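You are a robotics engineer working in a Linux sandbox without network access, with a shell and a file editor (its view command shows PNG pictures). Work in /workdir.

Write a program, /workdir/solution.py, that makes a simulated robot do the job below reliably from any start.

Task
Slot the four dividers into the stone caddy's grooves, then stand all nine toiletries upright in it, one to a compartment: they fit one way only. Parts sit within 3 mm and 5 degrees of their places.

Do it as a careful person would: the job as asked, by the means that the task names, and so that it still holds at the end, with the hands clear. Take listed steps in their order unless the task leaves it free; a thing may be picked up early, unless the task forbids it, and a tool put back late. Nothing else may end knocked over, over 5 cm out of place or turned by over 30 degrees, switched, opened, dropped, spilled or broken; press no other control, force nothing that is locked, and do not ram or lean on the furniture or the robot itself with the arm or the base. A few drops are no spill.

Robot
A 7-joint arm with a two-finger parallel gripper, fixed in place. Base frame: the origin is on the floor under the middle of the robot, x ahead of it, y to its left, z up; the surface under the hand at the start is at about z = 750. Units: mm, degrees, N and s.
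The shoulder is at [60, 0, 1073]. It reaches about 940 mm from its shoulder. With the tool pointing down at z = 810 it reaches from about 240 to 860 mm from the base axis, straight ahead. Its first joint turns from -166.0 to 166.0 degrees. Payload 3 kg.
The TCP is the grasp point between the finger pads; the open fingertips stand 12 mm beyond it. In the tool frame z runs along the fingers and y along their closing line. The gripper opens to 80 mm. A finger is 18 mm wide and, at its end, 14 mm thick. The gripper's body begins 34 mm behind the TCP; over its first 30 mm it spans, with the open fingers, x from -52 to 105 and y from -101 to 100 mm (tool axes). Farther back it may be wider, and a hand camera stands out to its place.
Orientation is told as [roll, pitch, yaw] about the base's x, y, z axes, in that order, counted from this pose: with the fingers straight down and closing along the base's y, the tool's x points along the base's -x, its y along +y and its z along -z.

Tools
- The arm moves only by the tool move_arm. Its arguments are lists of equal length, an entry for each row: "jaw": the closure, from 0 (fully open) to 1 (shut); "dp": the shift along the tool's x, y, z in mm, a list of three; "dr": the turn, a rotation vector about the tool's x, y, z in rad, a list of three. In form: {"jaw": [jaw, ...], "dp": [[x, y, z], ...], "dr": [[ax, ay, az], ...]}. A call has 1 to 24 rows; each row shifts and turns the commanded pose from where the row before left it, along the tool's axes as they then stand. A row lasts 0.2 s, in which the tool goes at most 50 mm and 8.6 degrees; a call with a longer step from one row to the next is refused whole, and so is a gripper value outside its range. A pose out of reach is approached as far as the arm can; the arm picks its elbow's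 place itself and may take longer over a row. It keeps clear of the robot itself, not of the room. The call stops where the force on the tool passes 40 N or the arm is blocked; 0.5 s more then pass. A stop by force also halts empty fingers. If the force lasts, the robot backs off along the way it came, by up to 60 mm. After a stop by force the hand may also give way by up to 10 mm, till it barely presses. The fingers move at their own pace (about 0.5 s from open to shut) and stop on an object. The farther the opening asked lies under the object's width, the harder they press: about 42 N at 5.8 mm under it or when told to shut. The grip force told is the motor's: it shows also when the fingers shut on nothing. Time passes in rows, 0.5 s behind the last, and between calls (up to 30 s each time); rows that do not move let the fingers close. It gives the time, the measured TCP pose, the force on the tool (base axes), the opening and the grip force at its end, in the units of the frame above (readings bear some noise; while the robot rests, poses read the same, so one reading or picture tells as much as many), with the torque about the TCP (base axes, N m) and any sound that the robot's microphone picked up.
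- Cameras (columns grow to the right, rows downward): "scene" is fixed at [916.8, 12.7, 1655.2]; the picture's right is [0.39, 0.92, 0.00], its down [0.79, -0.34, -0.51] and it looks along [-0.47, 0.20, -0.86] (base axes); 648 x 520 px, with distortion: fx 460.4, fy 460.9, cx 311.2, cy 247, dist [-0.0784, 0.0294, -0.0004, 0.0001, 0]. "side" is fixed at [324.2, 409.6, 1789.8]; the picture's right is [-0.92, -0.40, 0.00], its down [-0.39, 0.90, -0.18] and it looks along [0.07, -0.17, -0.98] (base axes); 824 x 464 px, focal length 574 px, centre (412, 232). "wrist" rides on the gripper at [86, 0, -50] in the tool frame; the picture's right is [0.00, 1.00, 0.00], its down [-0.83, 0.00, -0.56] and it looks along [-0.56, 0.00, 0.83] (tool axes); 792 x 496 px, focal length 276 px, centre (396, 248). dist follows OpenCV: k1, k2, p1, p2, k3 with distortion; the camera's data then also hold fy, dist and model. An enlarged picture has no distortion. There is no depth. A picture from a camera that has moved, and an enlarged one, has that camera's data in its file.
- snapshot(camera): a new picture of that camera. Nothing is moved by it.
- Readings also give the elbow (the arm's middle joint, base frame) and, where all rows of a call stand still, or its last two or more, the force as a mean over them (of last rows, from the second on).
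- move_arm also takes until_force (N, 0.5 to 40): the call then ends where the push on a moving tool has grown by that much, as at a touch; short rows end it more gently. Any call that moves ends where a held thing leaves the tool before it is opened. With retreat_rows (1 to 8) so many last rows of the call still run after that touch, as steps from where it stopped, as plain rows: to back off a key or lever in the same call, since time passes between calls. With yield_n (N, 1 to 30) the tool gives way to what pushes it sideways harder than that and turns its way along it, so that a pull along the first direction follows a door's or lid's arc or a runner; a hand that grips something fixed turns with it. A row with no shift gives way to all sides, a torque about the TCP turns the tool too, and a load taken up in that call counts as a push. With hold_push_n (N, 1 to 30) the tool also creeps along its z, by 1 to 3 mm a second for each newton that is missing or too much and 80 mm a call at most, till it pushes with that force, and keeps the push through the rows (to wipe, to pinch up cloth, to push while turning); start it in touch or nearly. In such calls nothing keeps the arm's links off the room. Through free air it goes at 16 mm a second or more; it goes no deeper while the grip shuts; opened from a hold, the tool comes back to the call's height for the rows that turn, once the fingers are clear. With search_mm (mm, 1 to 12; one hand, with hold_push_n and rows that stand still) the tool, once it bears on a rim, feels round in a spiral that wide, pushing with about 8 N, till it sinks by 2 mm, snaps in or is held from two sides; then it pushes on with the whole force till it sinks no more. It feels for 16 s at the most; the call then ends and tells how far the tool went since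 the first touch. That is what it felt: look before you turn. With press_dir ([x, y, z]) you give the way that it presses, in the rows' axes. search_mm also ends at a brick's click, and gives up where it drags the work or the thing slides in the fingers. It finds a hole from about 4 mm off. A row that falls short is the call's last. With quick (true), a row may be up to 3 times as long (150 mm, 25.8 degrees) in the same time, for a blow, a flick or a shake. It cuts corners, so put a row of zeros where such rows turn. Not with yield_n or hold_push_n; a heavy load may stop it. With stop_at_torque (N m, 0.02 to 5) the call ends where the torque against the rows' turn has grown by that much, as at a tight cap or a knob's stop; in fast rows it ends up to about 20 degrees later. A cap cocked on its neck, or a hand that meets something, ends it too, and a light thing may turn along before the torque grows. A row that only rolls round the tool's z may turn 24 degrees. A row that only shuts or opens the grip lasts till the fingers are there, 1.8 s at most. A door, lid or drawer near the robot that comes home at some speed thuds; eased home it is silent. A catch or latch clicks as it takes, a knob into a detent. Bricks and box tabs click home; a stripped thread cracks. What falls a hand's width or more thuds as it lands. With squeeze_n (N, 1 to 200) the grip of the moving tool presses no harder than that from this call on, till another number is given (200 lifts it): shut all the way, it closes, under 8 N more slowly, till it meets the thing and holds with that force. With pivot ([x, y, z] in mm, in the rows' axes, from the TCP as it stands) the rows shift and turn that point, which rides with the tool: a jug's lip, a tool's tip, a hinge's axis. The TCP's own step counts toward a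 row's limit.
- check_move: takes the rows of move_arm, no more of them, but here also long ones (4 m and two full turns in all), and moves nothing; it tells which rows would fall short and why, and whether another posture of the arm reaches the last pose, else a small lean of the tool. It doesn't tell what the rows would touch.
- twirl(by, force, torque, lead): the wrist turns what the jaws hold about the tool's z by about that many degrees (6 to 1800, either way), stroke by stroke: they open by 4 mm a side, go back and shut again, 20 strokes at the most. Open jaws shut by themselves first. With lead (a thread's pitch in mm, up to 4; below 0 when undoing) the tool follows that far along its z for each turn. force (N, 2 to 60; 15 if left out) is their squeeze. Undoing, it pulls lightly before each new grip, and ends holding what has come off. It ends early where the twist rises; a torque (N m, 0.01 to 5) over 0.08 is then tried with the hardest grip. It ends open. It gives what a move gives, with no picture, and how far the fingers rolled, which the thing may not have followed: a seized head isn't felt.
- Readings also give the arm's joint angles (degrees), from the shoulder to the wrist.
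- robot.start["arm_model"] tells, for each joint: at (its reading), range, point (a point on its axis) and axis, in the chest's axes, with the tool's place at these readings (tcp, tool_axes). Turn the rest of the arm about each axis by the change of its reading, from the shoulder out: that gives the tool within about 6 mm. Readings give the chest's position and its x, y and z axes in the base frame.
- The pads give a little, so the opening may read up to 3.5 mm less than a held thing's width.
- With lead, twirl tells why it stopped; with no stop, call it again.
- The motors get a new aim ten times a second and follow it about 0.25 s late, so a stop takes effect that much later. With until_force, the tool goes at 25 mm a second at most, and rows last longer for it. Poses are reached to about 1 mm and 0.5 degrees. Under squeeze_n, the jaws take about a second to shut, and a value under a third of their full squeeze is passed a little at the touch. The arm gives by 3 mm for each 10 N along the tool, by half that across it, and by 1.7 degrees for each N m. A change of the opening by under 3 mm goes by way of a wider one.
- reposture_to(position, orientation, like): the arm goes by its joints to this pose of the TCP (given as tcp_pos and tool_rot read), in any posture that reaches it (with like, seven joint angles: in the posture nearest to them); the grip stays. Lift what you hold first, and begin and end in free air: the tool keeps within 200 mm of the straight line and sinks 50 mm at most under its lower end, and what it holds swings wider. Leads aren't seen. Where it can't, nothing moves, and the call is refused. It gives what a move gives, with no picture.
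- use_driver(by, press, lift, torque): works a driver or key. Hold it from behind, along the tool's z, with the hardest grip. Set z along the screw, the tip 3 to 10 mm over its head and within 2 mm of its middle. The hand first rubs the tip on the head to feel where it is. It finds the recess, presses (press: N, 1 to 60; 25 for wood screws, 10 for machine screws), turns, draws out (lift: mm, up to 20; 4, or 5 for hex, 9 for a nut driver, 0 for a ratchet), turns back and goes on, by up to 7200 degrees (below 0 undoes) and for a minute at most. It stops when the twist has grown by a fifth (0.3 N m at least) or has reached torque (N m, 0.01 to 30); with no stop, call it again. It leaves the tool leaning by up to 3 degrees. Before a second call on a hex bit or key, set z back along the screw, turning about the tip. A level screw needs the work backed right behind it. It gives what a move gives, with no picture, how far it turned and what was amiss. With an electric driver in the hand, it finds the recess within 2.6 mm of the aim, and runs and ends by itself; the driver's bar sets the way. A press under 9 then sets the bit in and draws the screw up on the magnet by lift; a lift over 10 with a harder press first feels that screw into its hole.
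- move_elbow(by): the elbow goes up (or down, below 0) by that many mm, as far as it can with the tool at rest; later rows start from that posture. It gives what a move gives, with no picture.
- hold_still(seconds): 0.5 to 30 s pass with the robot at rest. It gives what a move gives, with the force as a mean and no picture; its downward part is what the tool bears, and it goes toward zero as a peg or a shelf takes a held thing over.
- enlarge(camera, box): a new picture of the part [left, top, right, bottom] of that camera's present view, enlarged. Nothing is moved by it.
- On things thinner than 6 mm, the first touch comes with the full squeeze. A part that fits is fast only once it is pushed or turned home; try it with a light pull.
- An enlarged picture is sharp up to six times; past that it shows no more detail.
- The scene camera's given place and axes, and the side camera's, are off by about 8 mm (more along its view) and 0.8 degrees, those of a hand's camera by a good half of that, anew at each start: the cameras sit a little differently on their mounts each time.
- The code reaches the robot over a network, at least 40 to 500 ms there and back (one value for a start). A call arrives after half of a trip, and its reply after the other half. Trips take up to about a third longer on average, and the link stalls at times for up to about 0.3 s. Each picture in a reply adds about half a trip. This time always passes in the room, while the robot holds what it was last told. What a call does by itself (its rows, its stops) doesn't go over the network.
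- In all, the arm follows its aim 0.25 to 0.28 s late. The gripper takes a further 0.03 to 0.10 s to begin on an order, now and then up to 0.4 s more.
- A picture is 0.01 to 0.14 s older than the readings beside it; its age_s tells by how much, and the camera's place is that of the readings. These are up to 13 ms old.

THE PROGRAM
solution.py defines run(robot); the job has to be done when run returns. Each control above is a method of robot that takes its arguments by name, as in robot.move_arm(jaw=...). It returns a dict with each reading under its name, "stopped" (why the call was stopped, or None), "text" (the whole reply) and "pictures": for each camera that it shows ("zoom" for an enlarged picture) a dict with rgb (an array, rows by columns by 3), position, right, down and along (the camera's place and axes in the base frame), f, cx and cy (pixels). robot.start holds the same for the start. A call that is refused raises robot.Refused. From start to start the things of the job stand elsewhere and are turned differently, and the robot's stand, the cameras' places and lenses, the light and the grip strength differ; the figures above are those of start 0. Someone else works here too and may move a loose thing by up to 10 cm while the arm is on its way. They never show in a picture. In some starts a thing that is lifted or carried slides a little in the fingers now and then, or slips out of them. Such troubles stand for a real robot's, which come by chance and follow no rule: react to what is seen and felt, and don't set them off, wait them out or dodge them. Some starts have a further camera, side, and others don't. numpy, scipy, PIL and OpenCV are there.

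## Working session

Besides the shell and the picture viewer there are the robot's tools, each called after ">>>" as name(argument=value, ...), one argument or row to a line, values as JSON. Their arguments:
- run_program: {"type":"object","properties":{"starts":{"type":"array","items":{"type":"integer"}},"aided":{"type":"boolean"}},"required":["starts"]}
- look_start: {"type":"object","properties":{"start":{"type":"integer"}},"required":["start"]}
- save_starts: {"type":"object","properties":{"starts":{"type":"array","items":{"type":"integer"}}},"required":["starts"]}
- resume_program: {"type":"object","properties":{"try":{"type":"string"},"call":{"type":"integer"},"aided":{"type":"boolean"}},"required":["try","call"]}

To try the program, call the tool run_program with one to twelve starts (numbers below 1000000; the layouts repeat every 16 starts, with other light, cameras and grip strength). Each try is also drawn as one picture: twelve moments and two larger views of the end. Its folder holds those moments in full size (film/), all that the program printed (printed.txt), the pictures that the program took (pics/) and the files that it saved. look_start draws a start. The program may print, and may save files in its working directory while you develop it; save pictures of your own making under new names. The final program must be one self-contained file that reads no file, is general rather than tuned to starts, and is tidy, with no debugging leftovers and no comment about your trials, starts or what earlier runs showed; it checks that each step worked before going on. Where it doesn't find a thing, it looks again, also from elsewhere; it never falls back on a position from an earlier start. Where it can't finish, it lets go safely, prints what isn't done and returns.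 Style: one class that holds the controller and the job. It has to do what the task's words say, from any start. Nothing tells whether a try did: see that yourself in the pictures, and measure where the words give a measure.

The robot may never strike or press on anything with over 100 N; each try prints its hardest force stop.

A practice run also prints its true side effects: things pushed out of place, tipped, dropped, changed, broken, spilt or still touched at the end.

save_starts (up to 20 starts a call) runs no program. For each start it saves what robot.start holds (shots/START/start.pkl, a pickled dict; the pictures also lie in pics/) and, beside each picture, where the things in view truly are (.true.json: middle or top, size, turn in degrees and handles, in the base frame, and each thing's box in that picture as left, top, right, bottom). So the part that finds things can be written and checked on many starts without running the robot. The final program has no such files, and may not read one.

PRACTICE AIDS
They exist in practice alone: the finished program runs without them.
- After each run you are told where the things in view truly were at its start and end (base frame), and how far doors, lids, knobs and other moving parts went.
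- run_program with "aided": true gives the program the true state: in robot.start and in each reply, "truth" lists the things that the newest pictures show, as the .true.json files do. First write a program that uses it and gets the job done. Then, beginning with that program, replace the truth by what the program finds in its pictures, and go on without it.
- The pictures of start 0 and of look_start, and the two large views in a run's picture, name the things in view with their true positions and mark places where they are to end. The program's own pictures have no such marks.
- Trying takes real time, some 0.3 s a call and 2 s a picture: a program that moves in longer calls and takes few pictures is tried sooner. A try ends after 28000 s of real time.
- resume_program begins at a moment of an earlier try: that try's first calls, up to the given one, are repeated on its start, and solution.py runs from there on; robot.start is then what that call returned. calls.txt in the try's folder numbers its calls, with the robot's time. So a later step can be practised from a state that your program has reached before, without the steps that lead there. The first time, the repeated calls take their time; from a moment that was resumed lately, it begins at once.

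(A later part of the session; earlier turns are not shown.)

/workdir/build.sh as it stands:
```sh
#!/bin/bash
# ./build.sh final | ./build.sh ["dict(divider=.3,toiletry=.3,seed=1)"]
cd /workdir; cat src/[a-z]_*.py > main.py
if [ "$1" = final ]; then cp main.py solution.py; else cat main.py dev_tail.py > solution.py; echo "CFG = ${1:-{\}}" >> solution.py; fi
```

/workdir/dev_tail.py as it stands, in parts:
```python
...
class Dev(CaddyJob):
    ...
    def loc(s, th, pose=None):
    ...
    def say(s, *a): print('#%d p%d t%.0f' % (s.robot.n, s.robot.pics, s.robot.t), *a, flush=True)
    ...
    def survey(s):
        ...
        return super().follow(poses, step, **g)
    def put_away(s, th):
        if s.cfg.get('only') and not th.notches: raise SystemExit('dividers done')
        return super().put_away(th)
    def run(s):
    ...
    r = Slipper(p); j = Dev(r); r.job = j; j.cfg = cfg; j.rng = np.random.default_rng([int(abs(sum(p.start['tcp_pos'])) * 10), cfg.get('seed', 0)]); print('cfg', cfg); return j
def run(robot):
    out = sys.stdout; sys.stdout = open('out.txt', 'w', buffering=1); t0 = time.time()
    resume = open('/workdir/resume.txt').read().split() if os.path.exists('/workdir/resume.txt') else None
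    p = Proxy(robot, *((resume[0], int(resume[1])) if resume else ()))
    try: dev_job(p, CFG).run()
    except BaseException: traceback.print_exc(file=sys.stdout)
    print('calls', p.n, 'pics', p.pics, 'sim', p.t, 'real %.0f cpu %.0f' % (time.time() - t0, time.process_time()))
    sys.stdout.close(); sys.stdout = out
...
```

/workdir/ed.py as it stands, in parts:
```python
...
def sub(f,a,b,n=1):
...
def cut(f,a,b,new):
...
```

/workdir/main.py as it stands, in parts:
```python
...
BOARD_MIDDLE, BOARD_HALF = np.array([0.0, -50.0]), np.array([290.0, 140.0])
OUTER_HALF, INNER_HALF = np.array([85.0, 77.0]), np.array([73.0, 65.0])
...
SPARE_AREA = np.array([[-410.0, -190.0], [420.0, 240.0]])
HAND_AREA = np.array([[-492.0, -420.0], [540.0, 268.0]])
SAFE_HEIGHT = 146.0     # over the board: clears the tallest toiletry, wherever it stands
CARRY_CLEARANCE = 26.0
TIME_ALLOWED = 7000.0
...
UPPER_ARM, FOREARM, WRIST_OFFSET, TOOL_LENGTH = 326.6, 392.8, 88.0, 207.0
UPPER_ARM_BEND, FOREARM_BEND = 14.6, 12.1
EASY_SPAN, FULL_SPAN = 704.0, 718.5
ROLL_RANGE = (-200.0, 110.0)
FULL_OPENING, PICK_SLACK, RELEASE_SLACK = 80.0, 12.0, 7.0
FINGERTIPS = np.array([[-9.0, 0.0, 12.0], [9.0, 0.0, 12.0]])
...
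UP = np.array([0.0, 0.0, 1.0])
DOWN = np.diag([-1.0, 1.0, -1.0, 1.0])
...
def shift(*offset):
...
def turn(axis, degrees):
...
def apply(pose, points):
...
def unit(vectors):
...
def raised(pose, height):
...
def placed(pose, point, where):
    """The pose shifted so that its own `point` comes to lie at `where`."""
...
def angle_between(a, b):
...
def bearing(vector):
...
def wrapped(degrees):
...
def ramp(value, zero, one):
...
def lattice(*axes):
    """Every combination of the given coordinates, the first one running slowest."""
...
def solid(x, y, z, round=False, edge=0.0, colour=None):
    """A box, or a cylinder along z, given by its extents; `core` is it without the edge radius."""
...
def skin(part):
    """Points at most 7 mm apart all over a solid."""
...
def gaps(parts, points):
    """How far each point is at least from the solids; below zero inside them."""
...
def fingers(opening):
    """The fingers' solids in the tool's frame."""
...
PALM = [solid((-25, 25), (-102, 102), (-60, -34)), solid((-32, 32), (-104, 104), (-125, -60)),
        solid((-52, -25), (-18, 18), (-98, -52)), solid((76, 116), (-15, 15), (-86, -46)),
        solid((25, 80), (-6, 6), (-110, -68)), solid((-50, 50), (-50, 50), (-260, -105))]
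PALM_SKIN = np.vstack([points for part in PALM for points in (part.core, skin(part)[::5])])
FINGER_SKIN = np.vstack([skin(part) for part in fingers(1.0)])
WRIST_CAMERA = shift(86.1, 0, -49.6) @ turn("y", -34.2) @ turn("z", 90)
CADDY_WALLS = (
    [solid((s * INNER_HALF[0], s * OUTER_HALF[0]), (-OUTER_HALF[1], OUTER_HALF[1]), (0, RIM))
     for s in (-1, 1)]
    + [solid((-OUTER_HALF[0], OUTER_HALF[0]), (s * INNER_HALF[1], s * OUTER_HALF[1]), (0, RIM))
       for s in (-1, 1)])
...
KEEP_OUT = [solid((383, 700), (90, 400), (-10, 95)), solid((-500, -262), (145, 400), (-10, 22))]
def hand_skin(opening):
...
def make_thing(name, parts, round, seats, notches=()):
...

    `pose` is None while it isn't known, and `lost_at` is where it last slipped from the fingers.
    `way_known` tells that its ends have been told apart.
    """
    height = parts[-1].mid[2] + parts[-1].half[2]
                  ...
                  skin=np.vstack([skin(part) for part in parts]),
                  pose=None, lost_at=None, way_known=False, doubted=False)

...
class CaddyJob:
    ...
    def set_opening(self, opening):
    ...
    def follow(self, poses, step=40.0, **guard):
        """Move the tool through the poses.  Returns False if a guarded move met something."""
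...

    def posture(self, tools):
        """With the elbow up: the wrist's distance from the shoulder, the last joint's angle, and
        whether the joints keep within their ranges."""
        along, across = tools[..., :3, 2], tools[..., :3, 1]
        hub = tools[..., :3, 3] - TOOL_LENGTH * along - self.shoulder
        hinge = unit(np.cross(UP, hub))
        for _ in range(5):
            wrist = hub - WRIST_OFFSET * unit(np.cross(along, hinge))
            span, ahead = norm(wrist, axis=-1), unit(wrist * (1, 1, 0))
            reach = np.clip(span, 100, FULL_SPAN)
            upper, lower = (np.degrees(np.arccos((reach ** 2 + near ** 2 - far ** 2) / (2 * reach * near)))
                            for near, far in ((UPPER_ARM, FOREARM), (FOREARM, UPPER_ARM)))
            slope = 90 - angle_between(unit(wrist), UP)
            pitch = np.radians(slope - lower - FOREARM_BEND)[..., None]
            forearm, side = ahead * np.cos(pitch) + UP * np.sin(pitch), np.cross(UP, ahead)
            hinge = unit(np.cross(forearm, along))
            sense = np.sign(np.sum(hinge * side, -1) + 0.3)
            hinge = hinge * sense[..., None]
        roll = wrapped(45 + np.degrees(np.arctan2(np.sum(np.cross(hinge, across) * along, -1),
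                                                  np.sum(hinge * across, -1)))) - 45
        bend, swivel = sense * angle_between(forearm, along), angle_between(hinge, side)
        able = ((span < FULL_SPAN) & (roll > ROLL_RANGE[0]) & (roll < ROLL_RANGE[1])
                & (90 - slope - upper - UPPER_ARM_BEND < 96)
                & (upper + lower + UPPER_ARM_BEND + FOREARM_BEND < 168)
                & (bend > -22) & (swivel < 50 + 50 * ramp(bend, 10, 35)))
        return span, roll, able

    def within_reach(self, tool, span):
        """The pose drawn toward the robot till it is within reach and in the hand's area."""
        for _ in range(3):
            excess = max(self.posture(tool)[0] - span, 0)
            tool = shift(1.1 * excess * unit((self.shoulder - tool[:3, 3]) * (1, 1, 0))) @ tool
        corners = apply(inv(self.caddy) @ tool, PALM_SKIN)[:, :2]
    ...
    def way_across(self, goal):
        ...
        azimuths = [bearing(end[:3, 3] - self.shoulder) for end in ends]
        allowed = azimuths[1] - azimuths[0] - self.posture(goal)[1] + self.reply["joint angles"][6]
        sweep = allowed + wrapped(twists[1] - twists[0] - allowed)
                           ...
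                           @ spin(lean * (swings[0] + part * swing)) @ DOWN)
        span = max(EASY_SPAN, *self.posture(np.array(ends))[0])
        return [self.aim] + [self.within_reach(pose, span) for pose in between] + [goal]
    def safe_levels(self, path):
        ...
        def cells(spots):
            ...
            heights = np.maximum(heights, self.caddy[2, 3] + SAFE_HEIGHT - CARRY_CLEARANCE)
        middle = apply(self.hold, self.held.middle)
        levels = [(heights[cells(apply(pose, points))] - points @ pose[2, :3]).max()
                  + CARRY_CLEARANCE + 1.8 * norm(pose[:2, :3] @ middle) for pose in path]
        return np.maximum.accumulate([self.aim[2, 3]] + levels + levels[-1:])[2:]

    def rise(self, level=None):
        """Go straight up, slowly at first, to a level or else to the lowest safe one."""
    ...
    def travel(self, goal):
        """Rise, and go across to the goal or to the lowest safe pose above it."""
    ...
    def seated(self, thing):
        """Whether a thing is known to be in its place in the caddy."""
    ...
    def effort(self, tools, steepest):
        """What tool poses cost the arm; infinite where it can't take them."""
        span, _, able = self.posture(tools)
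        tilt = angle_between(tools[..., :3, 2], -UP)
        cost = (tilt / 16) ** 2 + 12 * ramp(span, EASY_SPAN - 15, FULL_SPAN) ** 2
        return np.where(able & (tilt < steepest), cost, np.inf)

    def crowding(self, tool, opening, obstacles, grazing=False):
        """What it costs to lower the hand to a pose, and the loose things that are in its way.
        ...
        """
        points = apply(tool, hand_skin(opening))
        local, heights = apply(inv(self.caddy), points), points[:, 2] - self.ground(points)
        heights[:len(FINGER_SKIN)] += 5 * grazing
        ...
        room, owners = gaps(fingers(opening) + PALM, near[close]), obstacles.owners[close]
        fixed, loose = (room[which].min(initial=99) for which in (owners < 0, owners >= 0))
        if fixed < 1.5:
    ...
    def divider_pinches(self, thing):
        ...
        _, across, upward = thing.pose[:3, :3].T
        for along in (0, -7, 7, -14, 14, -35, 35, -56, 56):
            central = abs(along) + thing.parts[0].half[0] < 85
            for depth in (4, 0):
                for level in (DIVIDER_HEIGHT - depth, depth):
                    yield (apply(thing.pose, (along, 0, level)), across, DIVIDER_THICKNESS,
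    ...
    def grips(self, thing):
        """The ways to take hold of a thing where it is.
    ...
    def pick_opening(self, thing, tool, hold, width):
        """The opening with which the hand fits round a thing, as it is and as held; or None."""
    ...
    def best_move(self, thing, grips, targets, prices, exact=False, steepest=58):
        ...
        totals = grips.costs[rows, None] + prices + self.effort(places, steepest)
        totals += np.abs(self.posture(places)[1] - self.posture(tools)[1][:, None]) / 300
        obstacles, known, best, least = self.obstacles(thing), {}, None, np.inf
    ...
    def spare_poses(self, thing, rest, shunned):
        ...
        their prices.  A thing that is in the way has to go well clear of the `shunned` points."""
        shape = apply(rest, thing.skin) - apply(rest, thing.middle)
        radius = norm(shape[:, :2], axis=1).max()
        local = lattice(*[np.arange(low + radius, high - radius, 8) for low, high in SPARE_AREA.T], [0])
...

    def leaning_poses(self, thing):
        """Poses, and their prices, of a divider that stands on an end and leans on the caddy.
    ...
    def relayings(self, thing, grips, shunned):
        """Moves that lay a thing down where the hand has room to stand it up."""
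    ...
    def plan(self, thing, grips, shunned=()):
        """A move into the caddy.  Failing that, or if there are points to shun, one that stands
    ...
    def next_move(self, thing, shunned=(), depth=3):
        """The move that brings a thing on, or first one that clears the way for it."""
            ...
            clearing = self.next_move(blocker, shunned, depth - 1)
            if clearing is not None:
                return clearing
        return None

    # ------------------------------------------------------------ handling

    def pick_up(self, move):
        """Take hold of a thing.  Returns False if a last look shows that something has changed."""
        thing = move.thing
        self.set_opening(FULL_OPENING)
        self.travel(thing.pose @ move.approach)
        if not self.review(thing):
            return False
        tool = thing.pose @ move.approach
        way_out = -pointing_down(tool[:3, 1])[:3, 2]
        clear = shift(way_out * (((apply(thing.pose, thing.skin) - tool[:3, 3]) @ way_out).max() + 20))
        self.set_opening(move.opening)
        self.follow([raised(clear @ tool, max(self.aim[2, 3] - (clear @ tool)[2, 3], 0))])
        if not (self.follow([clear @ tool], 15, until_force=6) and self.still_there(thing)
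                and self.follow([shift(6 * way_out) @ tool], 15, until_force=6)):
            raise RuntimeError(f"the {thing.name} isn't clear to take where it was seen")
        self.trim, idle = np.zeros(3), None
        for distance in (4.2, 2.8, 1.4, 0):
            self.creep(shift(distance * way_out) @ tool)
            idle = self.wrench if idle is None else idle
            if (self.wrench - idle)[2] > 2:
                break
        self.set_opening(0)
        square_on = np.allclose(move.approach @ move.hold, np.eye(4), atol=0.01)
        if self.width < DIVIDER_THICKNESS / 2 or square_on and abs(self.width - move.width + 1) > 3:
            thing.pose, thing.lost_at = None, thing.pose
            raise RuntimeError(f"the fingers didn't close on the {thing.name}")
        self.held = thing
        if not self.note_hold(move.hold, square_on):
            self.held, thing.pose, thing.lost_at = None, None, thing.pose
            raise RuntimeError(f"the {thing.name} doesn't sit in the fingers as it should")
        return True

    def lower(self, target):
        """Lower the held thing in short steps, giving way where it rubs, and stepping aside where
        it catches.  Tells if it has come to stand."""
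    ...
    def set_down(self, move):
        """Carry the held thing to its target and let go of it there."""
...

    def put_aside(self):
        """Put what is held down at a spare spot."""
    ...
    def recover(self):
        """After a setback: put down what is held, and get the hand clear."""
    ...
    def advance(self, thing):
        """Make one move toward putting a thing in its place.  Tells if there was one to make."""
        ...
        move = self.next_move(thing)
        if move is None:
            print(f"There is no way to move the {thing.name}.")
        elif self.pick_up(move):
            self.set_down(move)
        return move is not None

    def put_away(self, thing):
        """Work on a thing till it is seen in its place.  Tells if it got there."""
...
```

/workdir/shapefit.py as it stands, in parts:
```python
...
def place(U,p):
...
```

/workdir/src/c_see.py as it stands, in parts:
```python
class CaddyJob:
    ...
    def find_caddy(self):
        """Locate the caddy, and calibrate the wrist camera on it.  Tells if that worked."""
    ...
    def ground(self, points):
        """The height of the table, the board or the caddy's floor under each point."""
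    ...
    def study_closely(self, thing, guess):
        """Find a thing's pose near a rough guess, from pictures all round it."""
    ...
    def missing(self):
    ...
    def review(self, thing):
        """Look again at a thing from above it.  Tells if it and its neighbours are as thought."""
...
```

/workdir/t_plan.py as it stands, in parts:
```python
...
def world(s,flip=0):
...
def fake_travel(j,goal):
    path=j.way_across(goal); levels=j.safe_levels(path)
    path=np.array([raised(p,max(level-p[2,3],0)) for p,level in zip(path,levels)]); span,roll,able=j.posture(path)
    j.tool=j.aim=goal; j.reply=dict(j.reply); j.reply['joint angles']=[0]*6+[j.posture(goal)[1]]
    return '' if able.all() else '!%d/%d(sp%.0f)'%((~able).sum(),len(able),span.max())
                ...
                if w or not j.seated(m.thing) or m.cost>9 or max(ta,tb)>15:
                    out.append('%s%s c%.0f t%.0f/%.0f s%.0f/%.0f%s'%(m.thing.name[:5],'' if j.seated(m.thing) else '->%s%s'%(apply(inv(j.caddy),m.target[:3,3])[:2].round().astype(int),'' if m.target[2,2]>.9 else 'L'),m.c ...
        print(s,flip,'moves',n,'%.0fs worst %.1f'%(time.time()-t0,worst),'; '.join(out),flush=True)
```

View /workdir/runs/015_start33/film/07_145s.png

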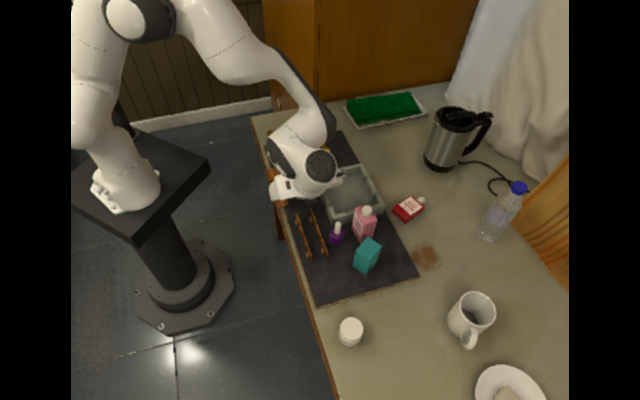

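```bash
cd /workdir && cp -r src src_v3 && cat ed.py && cat > /tmp/e1.py <<'E'
import sys; sys.path.insert(0,'/workdir')
from ed import *
sub(A,'''FINGER_SKIN = np.vstack([skin(part) for part in fingers(1.0)])
''','''FINGER_SKIN = np.vstack([skin(part) for part in fingers(1.0)])
# The forearm's lower end, in a frame with x along it and z along the wrist's hinge.
FOREARM_END = [solid((-55, 55), (-55, 55), (-100, 100), True),
               solid((-200, 0), (-55, 55), (-100, 100))]
FOREARM_SKIN = np.vstack([skin(part)[::23] for part in FOREARM_END])
''')
cut(D,'    def posture(self, tools):','    def within_reach','''    def posture(self, tools):
        """The arm with its elbow up: the wrist's `span` from the shoulder, the last joint's `roll`,
        whether the joints are `able` to keep within their ranges, and the `forearm`'s frame."""
        along, across = tools[..., :3, 2], tools[..., :3, 1]
        hub = tools[..., :3, 3] - TOOL_LENGTH * along - self.shoulder
        hinge = unit(np.cross(UP, hub))
        for _ in range(5):
            wrist = hub - WRIST_OFFSET * unit(np.cross(along, hinge))
            span, ahead = norm(wrist, axis=-1), unit(wrist * (1, 1, 0))
            reach = np.clip(span, 100, FULL_SPAN)
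            upper, lower = (
                np.degrees(np.arccos((reach ** 2 + near ** 2 - far ** 2) / (2 * reach * near)))
                for near, far in ((UPPER_ARM, FOREARM), (FOREARM, UPPER_ARM)))
            slope = 90 - angle_between(unit(wrist), UP)
            pitch = np.radians(slope - lower - FOREARM_BEND)[..., None]
            forearm, side = ahead * np.cos(pitch) + UP * np.sin(pitch), np.cross(UP, ahead)
            hinge = unit(np.cross(forearm, along))
            sense = np.sign(np.sum(hinge * side, -1) + 0.3)
            hinge = hinge * sense[..., None]
        roll = wrapped(45 + np.degrees(np.arctan2(np.sum(np.cross(hinge, across) * along, -1),
                                                  np.sum(hinge * across, -1)))) - 45
        bend, swivel = sense * angle_between(forearm, along), angle_between(hinge, side)
        able = ((span < FULL_SPAN) & (roll > ROLL_RANGE[0]) & (roll < ROLL_RANGE[1])
                & (90 - slope - upper - UPPER_ARM_BEND < 96)
                & (upper + lower + UPPER_ARM_BEND + FOREARM_BEND < 168)
                & (bend > -22) & (swivel < 50 + 50 * ramp(bend, 10, 35)))
        frame = tools.copy()
        frame[..., :3, :] = np.stack(
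            [forearm, np.cross(hinge, forearm), hinge, wrist + self.shoulder], -1)
        return Record(span=span, roll=roll, able=able, forearm=frame)

''')
sub(D,"self.posture(tool)[0] - span","self.posture(tool).span - span")
sub(D,"allowed = azimuths[1] - azimuths[0] - self.posture(goal)[1] + self.reply[\"joint angles\"][6]",
 "allowed = (azimuths[1] - azimuths[0]\n                   - self.posture(goal).roll + self.reply[\"joint angles\"][6])")
sub(D,"self.posture(np.array(ends))[0]","self.posture(np.array(ends)).span")
sub(D,'''        middle = apply(self.hold, self.held.middle)
        levels = [(heights[cells(apply(pose, points))] - points @ pose[2, :3]).max()
                  + CARRY_CLEARANCE + 1.8 * norm(pose[:2, :3] @ middle) for pose in path]
''','''        middle, levels = apply(self.hold, self.held.middle), []
        for pose in path:
            body = np.vstack([apply(pose, points), apply(self.posture(pose).forearm, FOREARM_SKIN)])
            levels.append(pose[2, 3] + (heights[cells(body)] - body[:, 2]).max()
                          + CARRY_CLEARANCE + 1.8 * norm(pose[:2, :3] @ middle))
''')
sub(D,'''        span, _, able = self.posture(tools)
        tilt = angle_between(tools[..., :3, 2], -UP)
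        cost = (tilt / 16) ** 2 + 12 * ramp(span, EASY_SPAN - 15, FULL_SPAN) ** 2
        return np.where(able & (tilt < steepest), cost, np.inf)
''','''        arm, tilt = self.posture(tools), angle_between(tools[..., :3, 2], -UP)
        cost = (tilt / 16) ** 2 + 12 * ramp(arm.span, EASY_SPAN - 15, FULL_SPAN) ** 2
        return np.where(arm.able & (tilt < steepest), cost, np.inf)
''')
cut(D,"        points = apply(tool, hand_skin(opening))\n","        fixed, loose = (room[which]",'''        points, forearm = apply(tool, hand_skin(opening)), self.posture(tool).forearm
        local = apply(inv(self.caddy), points)[:, :2]
        points = np.vstack([points, apply(forearm, FOREARM_SKIN) - 8 * UP])
        heights = points[:, 2] - self.ground(points)
        heights[:len(FINGER_SKIN)] += 5 * grazing
        if (heights.min() < 2.5 or gaps(KEEP_OUT, apply(inv(self.caddy), points)).min() < 5
                or (local < HAND_AREA[0]).any() or (local > HAND_AREA[1]).any()):
            return np.inf, []
        near = apply(inv(tool), obstacles.points)
        close = (np.abs(near - (30, 0, -120)) < (100, 118, 146)).all(1)
        high = obstacles.points[:, 2] > points[-len(FOREARM_SKIN):, 2].min() - 16
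        room = np.r_[gaps(fingers(opening) + PALM, near[close]),
                     gaps(FOREARM_END, apply(inv(forearm), obstacles.points[high])) - 8]
        owners = np.r_[obstacles.owners[close], obstacles.owners[high]]
''')
sub(D,"np.abs(self.posture(places)[1] - self.posture(tools)[1][:, None]) / 300","np.abs(self.posture(places).roll - self.posture(tools).roll[:, None]) / 300")
sub(D,'''        for along in (0, -7, 7, -14, 14, -35, 35, -56, 56):
            central = abs(along) + thing.parts[0].half[0] < 85
            for depth in (4, 0):
''','''        end = thing.parts[0].half[0]
        for along in (0, -7, 7, -14, 14, -35, 35, -56, 56, 2 - end, end - 2):
            central = abs(along) + end < 85
            for depth in (4, 0):
''')
cut(D,"        shape = apply(rest, thing.skin) - apply(rest, thing.middle)\n","    def leaning_poses",'''        step = 5.0
        axes = [np.arange(low, high + 1, step) for low, high in SPARE_AREA.T]
        local = lattice(*axes, [0])
        spots = apply(self.caddy, local)
        spots[:, 2] = self.ground(spots)
        room = KDTree(self.obstacles(thing).points[:, :2]).query(spots[:, :2])[0]
        toll = 8 * ramp(room, 110, 15) ** 2 + 4 * ramp(local[:, 1], -140, -190)
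        off_edge = np.abs((np.abs(local[:, :2] - BOARD_MIDDLE) - BOARD_HALF).max(1))
        off_caddy = (np.abs(local[:, :2]) - OUTER_HALF).max(1)
        toll[(room < 15) | (off_edge < 4) | (gaps(KEEP_OUT, local) < 20)
             | (off_caddy < (110 if len(shunned) and not thing.notches else 15))] = np.inf
        for point in shunned:
            toll[norm((spots - point)[:, :2], axis=1) < 125] = np.inf
        toll = toll.reshape(len(axes[0]), -1)
        carriage = (norm(spots - thing.pose[:3, 3], axis=1) / 120
                    + 8 * ramp(norm((spots - self.shoulder)[:, :2], axis=1), 620, 800))
        poses, chosen = [], []
        for yaw in range(0, 360, 30):
            turned = placed(turn("z", yaw) @ rest, thing.middle, np.zeros(3))
            shape, footprint = apply(turned, thing.skin), np.zeros((37, 37), np.uint8)
            corners = np.round(shape[:, 1::-1] / step + 18).astype(np.int32)
            cv2.fillConvexPoly(footprint, cv2.convexHull(corners), 1)
            prices = cv2.dilate(toll, footprint, borderValue=np.inf).ravel() + carriage
            for _ in range(15):
                best = prices.argmin()
                if np.isfinite(prices[best]):
                    poses.append(shift(spots[best] - self.caddy[:3, 3] - shape[:, 2].min() * UP)
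                                 @ self.caddy @ turned)
                    chosen.append(prices[best])
                prices[norm(spots - spots[best], axis=1) < 50] = np.inf
        return np.array(poses), np.array(chosen)

''')
sub(D,'''            if clearing is not None:
                return clearing
        return None''','''            if clearing is not None:
                return clearing
        return None

    def free_stroke(self, thing, way, obstacles):
        """How far along a way a thing is best dragged, and the room that it has there."""
        others, points = KDTree(obstacles.points), apply(thing.pose, thing.skin[::3])
        best, start = None, None
        for distance in range(0, 65, 4):
            pose = shift(distance * way) @ thing.pose
            touches = np.sum(gaps(thing.parts, apply(inv(pose), obstacles.points)) < 0.5)
            middle = apply(inv(self.caddy) @ pose, thing.middle)[:2]
            outside = np.max([SPARE_AREA[0] + 15 - middle, middle - SPARE_AREA[1], (0, 0)])
            start = start or (touches, outside)
            if touches > start[0] + 2 or outside > start[1]:
                break
            room = np.minimum(others.query(points + distance * way)[0], 30).mean()
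            if distance > 10 and (best is None or room > best[1] + 0.1):
                best = distance * way, room
        return best

    def best_press(self, thing, stroke, obstacles):
        """The best pose for the shut fingers on top of a thing, to drag it; or None."""
        points, tools = apply(thing.pose, thing.skin), []
        middle = apply(thing.pose, thing.middle)
        for spot in np.unique(np.round((points - middle)[:, :2] / 10), axis=0) * 10 + middle[:2]:
            top = points[norm(points[:, :2] - spot, axis=1) < 15, 2].max()
            tools += [shift(*spot, top + FINGERTIPS[0, 2]) @ turn("z", bearing(stroke) + yaw) @ DOWN
                      for yaw in range(0, 360, 90)]
        tools = np.array(tools)
        costs = self.effort(tools, 10) + norm(tools[:, :2, 3] - middle[:2], axis=1) / 10
        for index in np.argsort(costs)[:np.isfinite(costs).sum()]:
            if all(self.crowding(shift(part * stroke) @ tools[index], 1, obstacles)[0] < 100
                   for part in (0, 0.3, 0.6, 1)):
                return tools[index]
        return None

    def best_drag(self, thing):
        """For a thing that leaves the fingers no room: where to press on it and the stroke that
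        brings it where it is easiest to take; None if there is no such stroke."""
        obstacles, pose, drags = self.obstacles(thing), thing.pose, []
        for yaw in range(0, 360, 30):
            way = apply(turn("z", bearing(self.caddy[:3, 0]) + yaw), (1, 0, 0))
            stroke, room = self.free_stroke(thing, way, obstacles) or (None, 0)
            tool = None if stroke is None else self.best_press(thing, stroke, obstacles)
            if tool is not None:
                thing.pose = shift(stroke) @ pose
                move = self.plan(thing, self.grips(thing))
                thing.pose = pose
                cost = (min(move.cost, 400) if move else 400) / 10 - room
                cost += 30 * sum(unit(earlier) @ way > 0.8 for earlier in thing.strokes)
                drags.append(Record(tool=tool, stroke=stroke, cost=cost))
        return min(drags, key=lambda drag: drag.cost, default=None)
''')
sub(A,"pose=None, lost_at=None, way_known=False, doubted=False)","pose=None, lost_at=None, way_known=False, doubted=False, strokes=[])")
sub(A,"    `way_known` tells that its ends have been told apart.\n","    `way_known` tells that its ends have been told apart; `strokes` are the drags that it has had.\n")
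sub(E,'''    def put_aside(self):''','''    def drag(self, thing):
        """Press on a thing with the shut fingers and draw it out of a tight place.  Tells if there
        was a way to."""
        drag = self.best_drag(thing) if len(thing.strokes) < 8 else None
        if drag is None:
            return False
        thing.strokes.append(drag.stroke)
        self.travel(drag.tool)
        if self.review(thing):
            self.set_opening(2)
            thing.pose, thing.lost_at = None, shift(drag.stroke) @ thing.pose
            if self.follow([raised(drag.tool, 6)], 15, until_force=6):
                self.follow([raised(drag.tool, -4)], 1, until_force=1.5)
                self.follow([shift(drag.stroke) @ self.aim], 3, hold_push_n=4)
            self.aim = self.tool
            self.rise()
            self.set_opening(FULL_OPENING)
            self.study_closely(thing, thing.lost_at)
        return True

    def put_aside(self):''')
sub(E,'''        if move is None:
            print(f"There is no way to move the {thing.name}.")
        elif self.pick_up(move):
            self.set_down(move)
        return move is not None
''','''        if move is None:
            return self.drag(thing)
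        if self.pick_up(move):
            self.set_down(move)
        return True
''')
E
python /tmp/e1.py && ./build.sh && sed -i 's/span,roll,able=j.posture(path)/A_=j.posture(path); span,able=A_.span,A_.able/; s/j.posture(goal)\[1\]/j.posture(goal).roll/; s/j.posture(a)\[0\],j.posture(b)\[0\]/j.posture(a).span,j.posture(b).span/' t_plan.py && export OMP_NUM_THREADS=1 && (python t_plan.py 0 1 2 3 4 5 6 7 > /tmp/p1.txt 2>&1 & python t_plan.py 8 9 10 11 12 13 14 15 > /tmp/p2.txt 2>&1; wait; cat /tmp/p1.txt /tmp/p2.txt | cut -c1-420)
```

```text
A,B,C,D,E=['src/%s.py'%n for n in ('a_geom','b_vision','c_see','d_plan','e_job')]
def sub(f,a,b,n=1):
    s=open(f).read(); assert s.count(a)==n,(f,a,s.count(a)); open(f,'w').write(s.replace(a,b))
def cut(f,a,b,new):
    "replace from a up to (not including) b"
    s=open(f).read(); assert s.count(a)==1,(f,a,s.count(a)); i=s.index(a); k=s.index(b,i+1) if b else len(s); open(f,'w').write(s[:i]+new+s[k:])
0 0 moves 14 4s worst 0.7 cotto->[ 265 -145] c5 t0/0 s529/507
1 0 moves 17 7s worst 0.9 talc ->[-380 -115] c5 t0/0 s600/427; long  c10 t10/10 s479/542; nail ->[ 255 -135] c5 t0/0 s539/578; short c13 t20/20 s442/606; rose ->[255 -54]L c81 t20/20 s699/571; rose ->[ 260 -115] c24 t38/52 s564/676
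1 1 moves 17 7s worst 0.9 talc ->[-380 -115] c5 t0/0 s600/427; long  c10 t10/10 s479/542; nail ->[ 255 -135] c5 t0/0 s539/578; short c13 t20/20 s442/606; rose ->[191 -44]L c82 t20/20 s697/614; rose ->[ 260 -120] c21 t45/45 s670/661
2 0 moves 15 5s worst 0.9 long  c3 t0/0 s469/661!1/26(sp465); long  c20 t30/30 s565/674; soap ->[-355  -90] c4 t0/0 s669/529; talc ->[-375 -160] c8 t0/0 s618/462; cotto c16 t30/30 s710/658; rose  c4 t20/20 s689/543
3 0 moves 13 3s worst 0.6 
4 0 moves 13 3s worst 0.6 
5 0 moves 16 6s worst 1.5 talc ->[-255  -90] c4 t0/0 s575/426; short c21 t30/30 s481/665; cold  c13 t30/30 s693/593; lip b->[ 222 -129]L c79 t0/0 s364/607; lip b->[ 250 -135] c23 t53/37 s697/547!1/18(sp689); lip b c0 t0/0 s612/554!1/26(sp622); nail  c6 t20/20 s699/628; rose  c9 t20/20 s707/503
5 1 moves 16 6s worst 1.0 talc ->[-255  -90] c4 t0/0 s575/426; short c21 t30/30 s481/665; cold  c13 t30/30 s693/593; lip b->[ 222 -129]L c80 t10/10 s378/622; lip b->[ 250 -135] c23 t53/37 s697/547!1/18(sp689); lip b c0 t0/0 s612/554!1/26(sp622); nail  c6 t20/20 s699/628; rose  c9 t20/20 s707/503
6 0 moves 15 5s worst 1.7 scent->[255 -50]L c76 t0/0 s326/590; scent->[ 260 -120] c19 t38/52 s553/530
6 1 moves 15 4s worst 1.1 scent->[-315  115]L c79 t0/0 s318/588; scent->[-205   65] c29 t50/40 s624/630
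7 0 moves 15 5s worst 1.0 long  c14 t10/10 s533/591; cold  c15 t20/20 s708/570; cotto->[275 -55]L c80 t20/20 s698/669; cotto->[215 -10] c23 t45/45 s677/691
7 1 moves 14 4s worst 1.0 long  c14 t10/10 s533/591; cold  c15 t20/20 s708/570; cotto->[250 -45] c23 t45/45 s690/551!1/22(sp699); cotto c0 t0/0 s650/613!2/7(sp655)
8 0 moves 15 4s worst 0.6 rose ->[-380 -171]L c83 t20/20 s704/403; rose ->[-380 -130] c18 t45/45 s641/631
8 1 moves 12 3s worst 0.7 NOWAY rose water bottle
9 0 moves 17 8s worst 2.1 talc ->[-380 -125] c4 t0/0 s562/435; talc ->[-380 -165] c5 t0/0 s435/399; lip b->[-381  -43]L c74 t10/10 s525/554; lip b->[-380  -30] c23 t45/45 s681/653
9 1 moves 17 8s worst 2.0 talc ->[-380 -125] c4 t0/0 s562/435; talc ->[-380 -165] c5 t0/0 s435/399; lip b->[-376  -43]L c75 t10/10 s517/517; lip b->[-375  -30] c25 t45/45 s680/695
10 0 moves 16 4s worst 0.9 talc ->[-380  -20] c9 t0/0 s620/663; soap  c13 t20/20 s672/684; cotto c12 t30/30 s707/632; nail ->[-245 -150] c36 t45/45 s718/520!2/16(sp724); rose ->[-245 -110] c25 t38/38 s712/556!2/11(sp722)
11 0 moves 16 6s worst 1.3 long  c16 t30/30 s432/618; soap ->[-255  -70] c4 t0/0 s462/448; hair ->[-365 -102]L c68 t0/0 s496/478; hair ->[-365 -100] c18 t45/45 s629/456
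11 1 moves 15 4s worst 0.7 long  c16 t30/30 s432/618; soap ->[-255  -70] c4 t0/0 s462/448; hair ->[-390  -50] c18 t45/45 s516/502
12 0 moves 15 5s worst 0.7 soap ->[-265  -60] c3 t0/0 s444/451; short c11 t10/10 s424/525; cotto->[-385 -100] c12 t20/20 s702/435
13 0 moves 15 4s worst 0.9 talc ->[-315 -100] c8 t0/0 s543/533; short c9 t10/10 s509/675; rose ->[235  55] c18 t30/30 s698/687; cold  c23 t30/30 s717/665; rose  c5 t20/20 s694/616
14 0 moves 15 4s worst 1.1 hair ->[-240  -50] c2 t0/0 s533/516; nail ->[ 270 -120] c32 t45/45 s714/661
15 0 moves 15 4s worst 0.7 soap ->[-395 -140] c5 t0/0 s575/506; cotto c12 t20/20 s708/662; hair ->[-380 -105] c19 t45/45 s664/541
15 1 moves 16 6s worst 1.0 soap ->[-395 -140] c5 t0/0 s575/506; cotto c12 t20/20 s708/662; hair ->[-402 -125]L c70 t0/0 s681/539; hair ->[-390 -120] c18 t45/45 s623/529
```

```bash
cd /workdir && cat > /tmp/e2.py <<'E'
import sys; sys.path.insert(0,'/workdir')
from ed import *
sub(A,"[[-492.0, -420.0], [540.0, 268.0]]","[[-492.0, -700.0], [540.0, 268.0]]")
cut(D,"        points, forearm = apply(tool, hand_skin(opening))","        near = apply(inv(tool), obstacles",'''        forearm = self.posture(tool).forearm
        points = np.vstack([apply(tool, hand_skin(opening)), apply(forearm, FOREARM_SKIN) - 8 * UP])
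        local, heights = apply(inv(self.caddy), points), points[:, 2] - self.ground(points)
        heights[:len(FINGER_SKIN)] += 5 * grazing
        if (heights.min() < 2.5 or gaps(KEEP_OUT, local).min() < 5
                or (local[:, :2] < HAND_AREA[0]).any() or (local[:, :2] > HAND_AREA[1]).any()):
            return np.inf, []
''')
E
python /tmp/e2.py; ./build.sh; cat > /tmp/a.py <<'E'
import sys; sys.path.insert(0,'/workdir')
from t_plan import *
j,_=world(8,1)
for th in j.things:
    for k in range(8):
        if j.seated(th): break
        m=j.next_move(th)
        if m is None:
            print('NOWAY',th.name,(inv(j.caddy)@th.pose).round(2), 'shoulder',apply(inv(j.caddy),j.shoulder))
            g=j.grips(th); ob=j.obstacles(th); ok=np.flatnonzero(np.isfinite(g.costs)); print(len(g.costs),len(ok))
            for r in ok[np.argsort(g.costs[ok])][:400:20]:
                op=j.pick_opening(th,g.tools[r],g.holds[r],g.widths[r]); print(round(g.costs[r],1),g.widths[r],op,round(angle_between(g.tools[r][:3,2],-UP)), op and j.crowding(g.tools[r],op,ob)[0])
            print([ (o.name,apply(inv(j.caddy),o.pose[:3,3])) for o in ob.loose])
            print([m and m.cost for m in j.relayings(th,g,())]); print(j.best_drag(th))
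            raise SystemExit
        m.thing.pose=m.target
E
OMP_NUM_THREADS=1 python /tmp/a.py
```

```text
NOWAY rose water bottle [[  0.9   0.   -0.3 169.4]
 [ -0.3   0.   -0.9 204.9]
 [  0.    1.    0.    3.5]
 [  0.    0.    0.    1. ]] shoulder [-200.  -645.1  314. ]
720 87
8.2 57.0 69.0 38 inf
10.1 57.0 69.0 38 inf
13.5 57.0 69.0 30 inf
14.7 57.0 69.0 50 inf
18.1 57.0 69.0 38 inf
[('talc tin', array([-170.,   17.,    0.])), ('hair oil bottle', array([-228., -186.,    0.]))]
[None]
None
```

```bash
cd /workdir && cat > /tmp/e3.py <<'E'
import sys; sys.path.insert(0,'/workdir')
from ed import *
sub(A,'''solid((-55, 55), (-55, 55), (-100, 100), True),
               solid((-200, 0), (-55, 55), (-100, 100))]''','''solid((-53, 53), (-53, 53), (-55, 125), True),
               solid((-200, 0), (-50, 50), (-45, 120))]''')
cut(E,"    def put_away(self, thing):","def run(robot)",'''    def work_on(self, thing, is_done):
        """Work on a thing till it is seen to be as wanted.  Tells if it got so."""
        unsure, lost = False, 0
        for _ in range(24):
            if self.reply["time"] > TIME_ALLOWED:
                break
            try:
                if unsure or len(self.missing()) > lost:
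                    self.survey()
                    unsure, lost = False, len(self.missing())
                if thing.pose is None or is_done(thing) or not self.advance(thing):
                    break
            except (RuntimeError, self.robot.Refused) as setback:
                print(f"Setback: {setback}.")
                self.recover()
                unsure = True
        return thing.pose is not None and is_done(thing)

    def run(self):
        if not self.find_caddy():
            print("Not done: the caddy wasn't found.")
            return
        for _ in range(3):
            if all(self.work_on(thing, self.seated) for thing in self.dividers):
                # What has fallen over is stood up first, while the arm has room over the caddy.
                for is_done in (lambda thing: thing.pose[2, 2] > 0.95, self.seated):
                    for thing in self.toiletries:
                        self.work_on(thing, is_done)
            if all(self.seated(thing) for thing in self.things):
                print("Done: four dividers and nine toiletries are in the caddy.")
                return
        print("Not in the caddy:", ", ".join(t.name for t in self.things if not self.seated(t)))


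''')
sub('dev_tail.py','''    def put_away(s, th):
        if s.cfg.get('only') and not th.notches: raise SystemExit('dividers done')
        return super().put_away(th)''','''    def work_on(s, th, *a):
        if s.cfg.get('only') and not th.notches: raise SystemExit('dividers done')
        return super().work_on(th, *a)
    def best_drag(s, th):
        t = time.process_time(); d = super().best_drag(th)
        s.say('DRAG', th.name, s.loc(th), d and (apply(inv(s.caddy), d.tool[:3, 3]), d.stroke @ s.caddy[:3, :3], round(d.cost)), 'cpu %.0f' % (time.process_time() - t)); return d''')
sub('t_plan.py',"for th in j.things:\n            for k in range(8):\n                if j.seated(th): break","for th,done in [(t,j.seated) for t in j.dividers]+[(t,lambda t:t.pose[2,2]>.95) for t in j.toiletries]+[(t,j.seated) for t in j.toiletries]:\n            for k in range(8):\n                if done(th): break")
E
python /tmp/e3.py; ./build.sh; export OMP_NUM_THREADS=1; (python t_plan.py 0 1 2 3 4 5 6 7 > /tmp/p1.txt 2>&1 & python t_plan.py 8 9 10 11 12 13 14 15 > /tmp/p2.txt 2>&1; wait; cat /tmp/p1.txt /tmp/p2.txt | cut -c1-330)
```

```text
0 0 moves 14 4s worst 0.7 cotto->[ 265 -145] c5 t0/0 s529/507
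1 0 moves 17 7s worst 1.1 talc ->[-380 -115] c5 t0/0 s600/427; long  c10 t10/10 s479/542; nail ->[ 255 -135] c5 t0/0 s539/578; short c13 t20/20 s442/606; rose ->[-224  190]L c88 t20/20 s699/664; rose ->[-220  125] c23 t45/45 s659/671
1 1 moves 20 15s worst 3.4 talc ->[-380 -115] c5 t0/0 s600/427; long  c10 t10/10 s479/542; nail ->[ 255 -135] c5 t0/0 s539/578; short c13 t20/20 s442/606; scent->[-250   55] c5 t0/0 s492/571; rose ->[-121  -10]L c196 t10/10 s695/517; scent->[-305  -55] c5 t0/0 s571/468; hair ->[-235 -100] c5 t0/0 s464/415; rose ->[-200   15] c23
2 0 moves 15 5s worst 0.9 long  c3 t0/0 s469/661!1/26(sp465); long  c20 t30/30 s565/674; soap ->[-355  -90] c4 t0/0 s669/529; talc ->[-375 -160] c8 t0/0 s618/462; cotto c16 t30/30 s710/658; rose  c4 t20/20 s689/543
3 0 moves 13 3s worst 0.6 
4 0 moves 13 3s worst 0.6 
5 0 moves 16 7s worst 1.5 talc ->[-255  -90] c4 t0/0 s575/426; short c21 t30/30 s481/665; lip b->[ 222 -129]L c79 t0/0 s364/607; lip b->[ 250 -135] c23 t53/37 s697/547!1/18(sp689); cold  c13 t30/30 s693/593!1/24(sp704); nail  c6 t20/20 s699/628; rose  c9 t20/20 s707/503
5 1 moves 16 6s worst 1.1 talc ->[-255  -90] c4 t0/0 s575/426; short c21 t30/30 s481/665; lip b->[ 222 -129]L c80 t10/10 s378/622; lip b->[ 250 -135] c23 t53/37 s697/547!1/18(sp689); cold  c13 t30/30 s693/593!1/24(sp704); nail  c6 t20/20 s699/628; rose  c9 t20/20 s707/503
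6 0 moves 16 13s worst 4.4 talc ->[-265  -50] c3 t0/0 s398/418; scent->[-240  155]L c84 t10/10 s378/628; scent->[-215  185] c23 t53/37 s668/621
6 1 moves 16 7s worst 2.0 talc ->[-245   -5] c7 t0/0 s398/461; scent->[-240  155]L c75 t0/0 s373/626; scent->[-175  155] c22 t53/37 s669/657
7 0 moves 15 6s worst 1.1 long  c14 t10/10 s533/591; cotto->[275 -85]L c82 t20/20 s700/645; cotto->[195 -15] c23 t45/45 s652/676; cold  c8 t20/20 s686/570
7 1 moves 14 5s worst 1.1 long  c14 t10/10 s533/591; cotto->[195 -15] c24 t45/45 s692/676; cold  c8 t20/20 s686/570
8 0 moves 15 5s worst 1.3 rose ->[320 -76]L c97 t20/20 s717/703; rose ->[ 260 -125] c23 t45/45 s674/668
8 1 moves 14 4s worst 1.3 rose ->[ 260 -125] c28 t38/52 s699/677
9 0 moves 17 8s worst 2.3 talc ->[-380 -125] c4 t0/0 s562/435; talc ->[-380 -165] c5 t0/0 s435/399; lip b->[-381  -43]L c74 t10/10 s525/554; lip b->[-380  -30] c23 t45/45 s681/653
9 1 moves 17 8s worst 2.1 talc ->[-380 -125] c4 t0/0 s562/435; talc ->[-380 -165] c5 t0/0 s435/399; lip b->[-376  -43]L c75 t10/10 s517/517; lip b->[-375  -30] c25 t45/45 s680/695
10 0 moves 16 4s worst 0.9 talc ->[-375  -10] c10 t0/0 s620/672; soap  c13 t20/20 s672/684; cotto c12 t30/30 s707/632; nail ->[-245 -150] c36 t45/45 s718/520!2/16(sp724); rose ->[-245 -110] c25 t38/38 s712/556!2/11(sp722)
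11 0 moves 17 9s worst 2.8 long  c16 t30/30 s432/618; soap ->[-255  -70] c4 t0/0 s462/448; talc ->[-325  100] c6 t0/0 s412/623; hair ->[210 -73]L c80 t0/0 s492/590; hair ->[ 240 -135] c31 t50/40 s585/560
11 1 moves 23 28s worst 3.2 long  c16 t30/30 s432/618; soap ->[-255  -70] c4 t0/0 s462/448; talc ->[-330 -150] c4 t0/0 s412/379; talc ->[-265   40] c6 t0/0 s379/557; nail ->[ 350 -125] c6 t0/0 s662/655; talc ->[-265   40] c4 t0/0 s557/557; talc ->[-265   40] c4 t0/0 s557/557; talc ->[-265   40] c4 t0/0 s557/557; talc ->[-265   4
12 0 moves 15 5s worst 0.7 soap ->[-265  -60] c3 t0/0 s444/451; short c11 t10/10 s424/525; cotto->[-385 -100] c12 t20/20 s702/435
13 0 moves 15 5s worst 0.9 talc ->[-315 -100] c8 t0/0 s543/533; short c9 t10/10 s509/675; rose ->[235  55] c18 t30/30 s698/687; cold  c23 t30/30 s717/665; rose  c5 t20/20 s694/616
14 0 moves 15 5s worst 1.3 hair ->[-240  -50] c2 t0/0 s533/516; nail ->[ 270 -120] c32 t45/45 s714/661
15 0 moves 16 7s worst 2.3 soap ->[-385 -135] c6 t10/10 s611/519; scent->[-240  -25] c5 t0/0 s624/591; hair ->[   0 -125] c34 t38/52 s663/502; cotto c12 t20/20 s708/662
15 1 moves 20 20s worst 3.2 soap ->[-385 -135] c6 t10/10 s611/519; scent->[-305 -155] c8 t10/10 s620/461; talc ->[-245 -150] c8 t0/0 s481/466; hair ->[-128  -60]L c92 t10/10 s662/566; rose ->[-225  115] c11 t10/10 s672/696; rose ->[-375   15] c9 t10/10 s696/625; hair ->[-250    5] c29 t45/45 s694/644; cotto c12 t20/20 s708/662
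```

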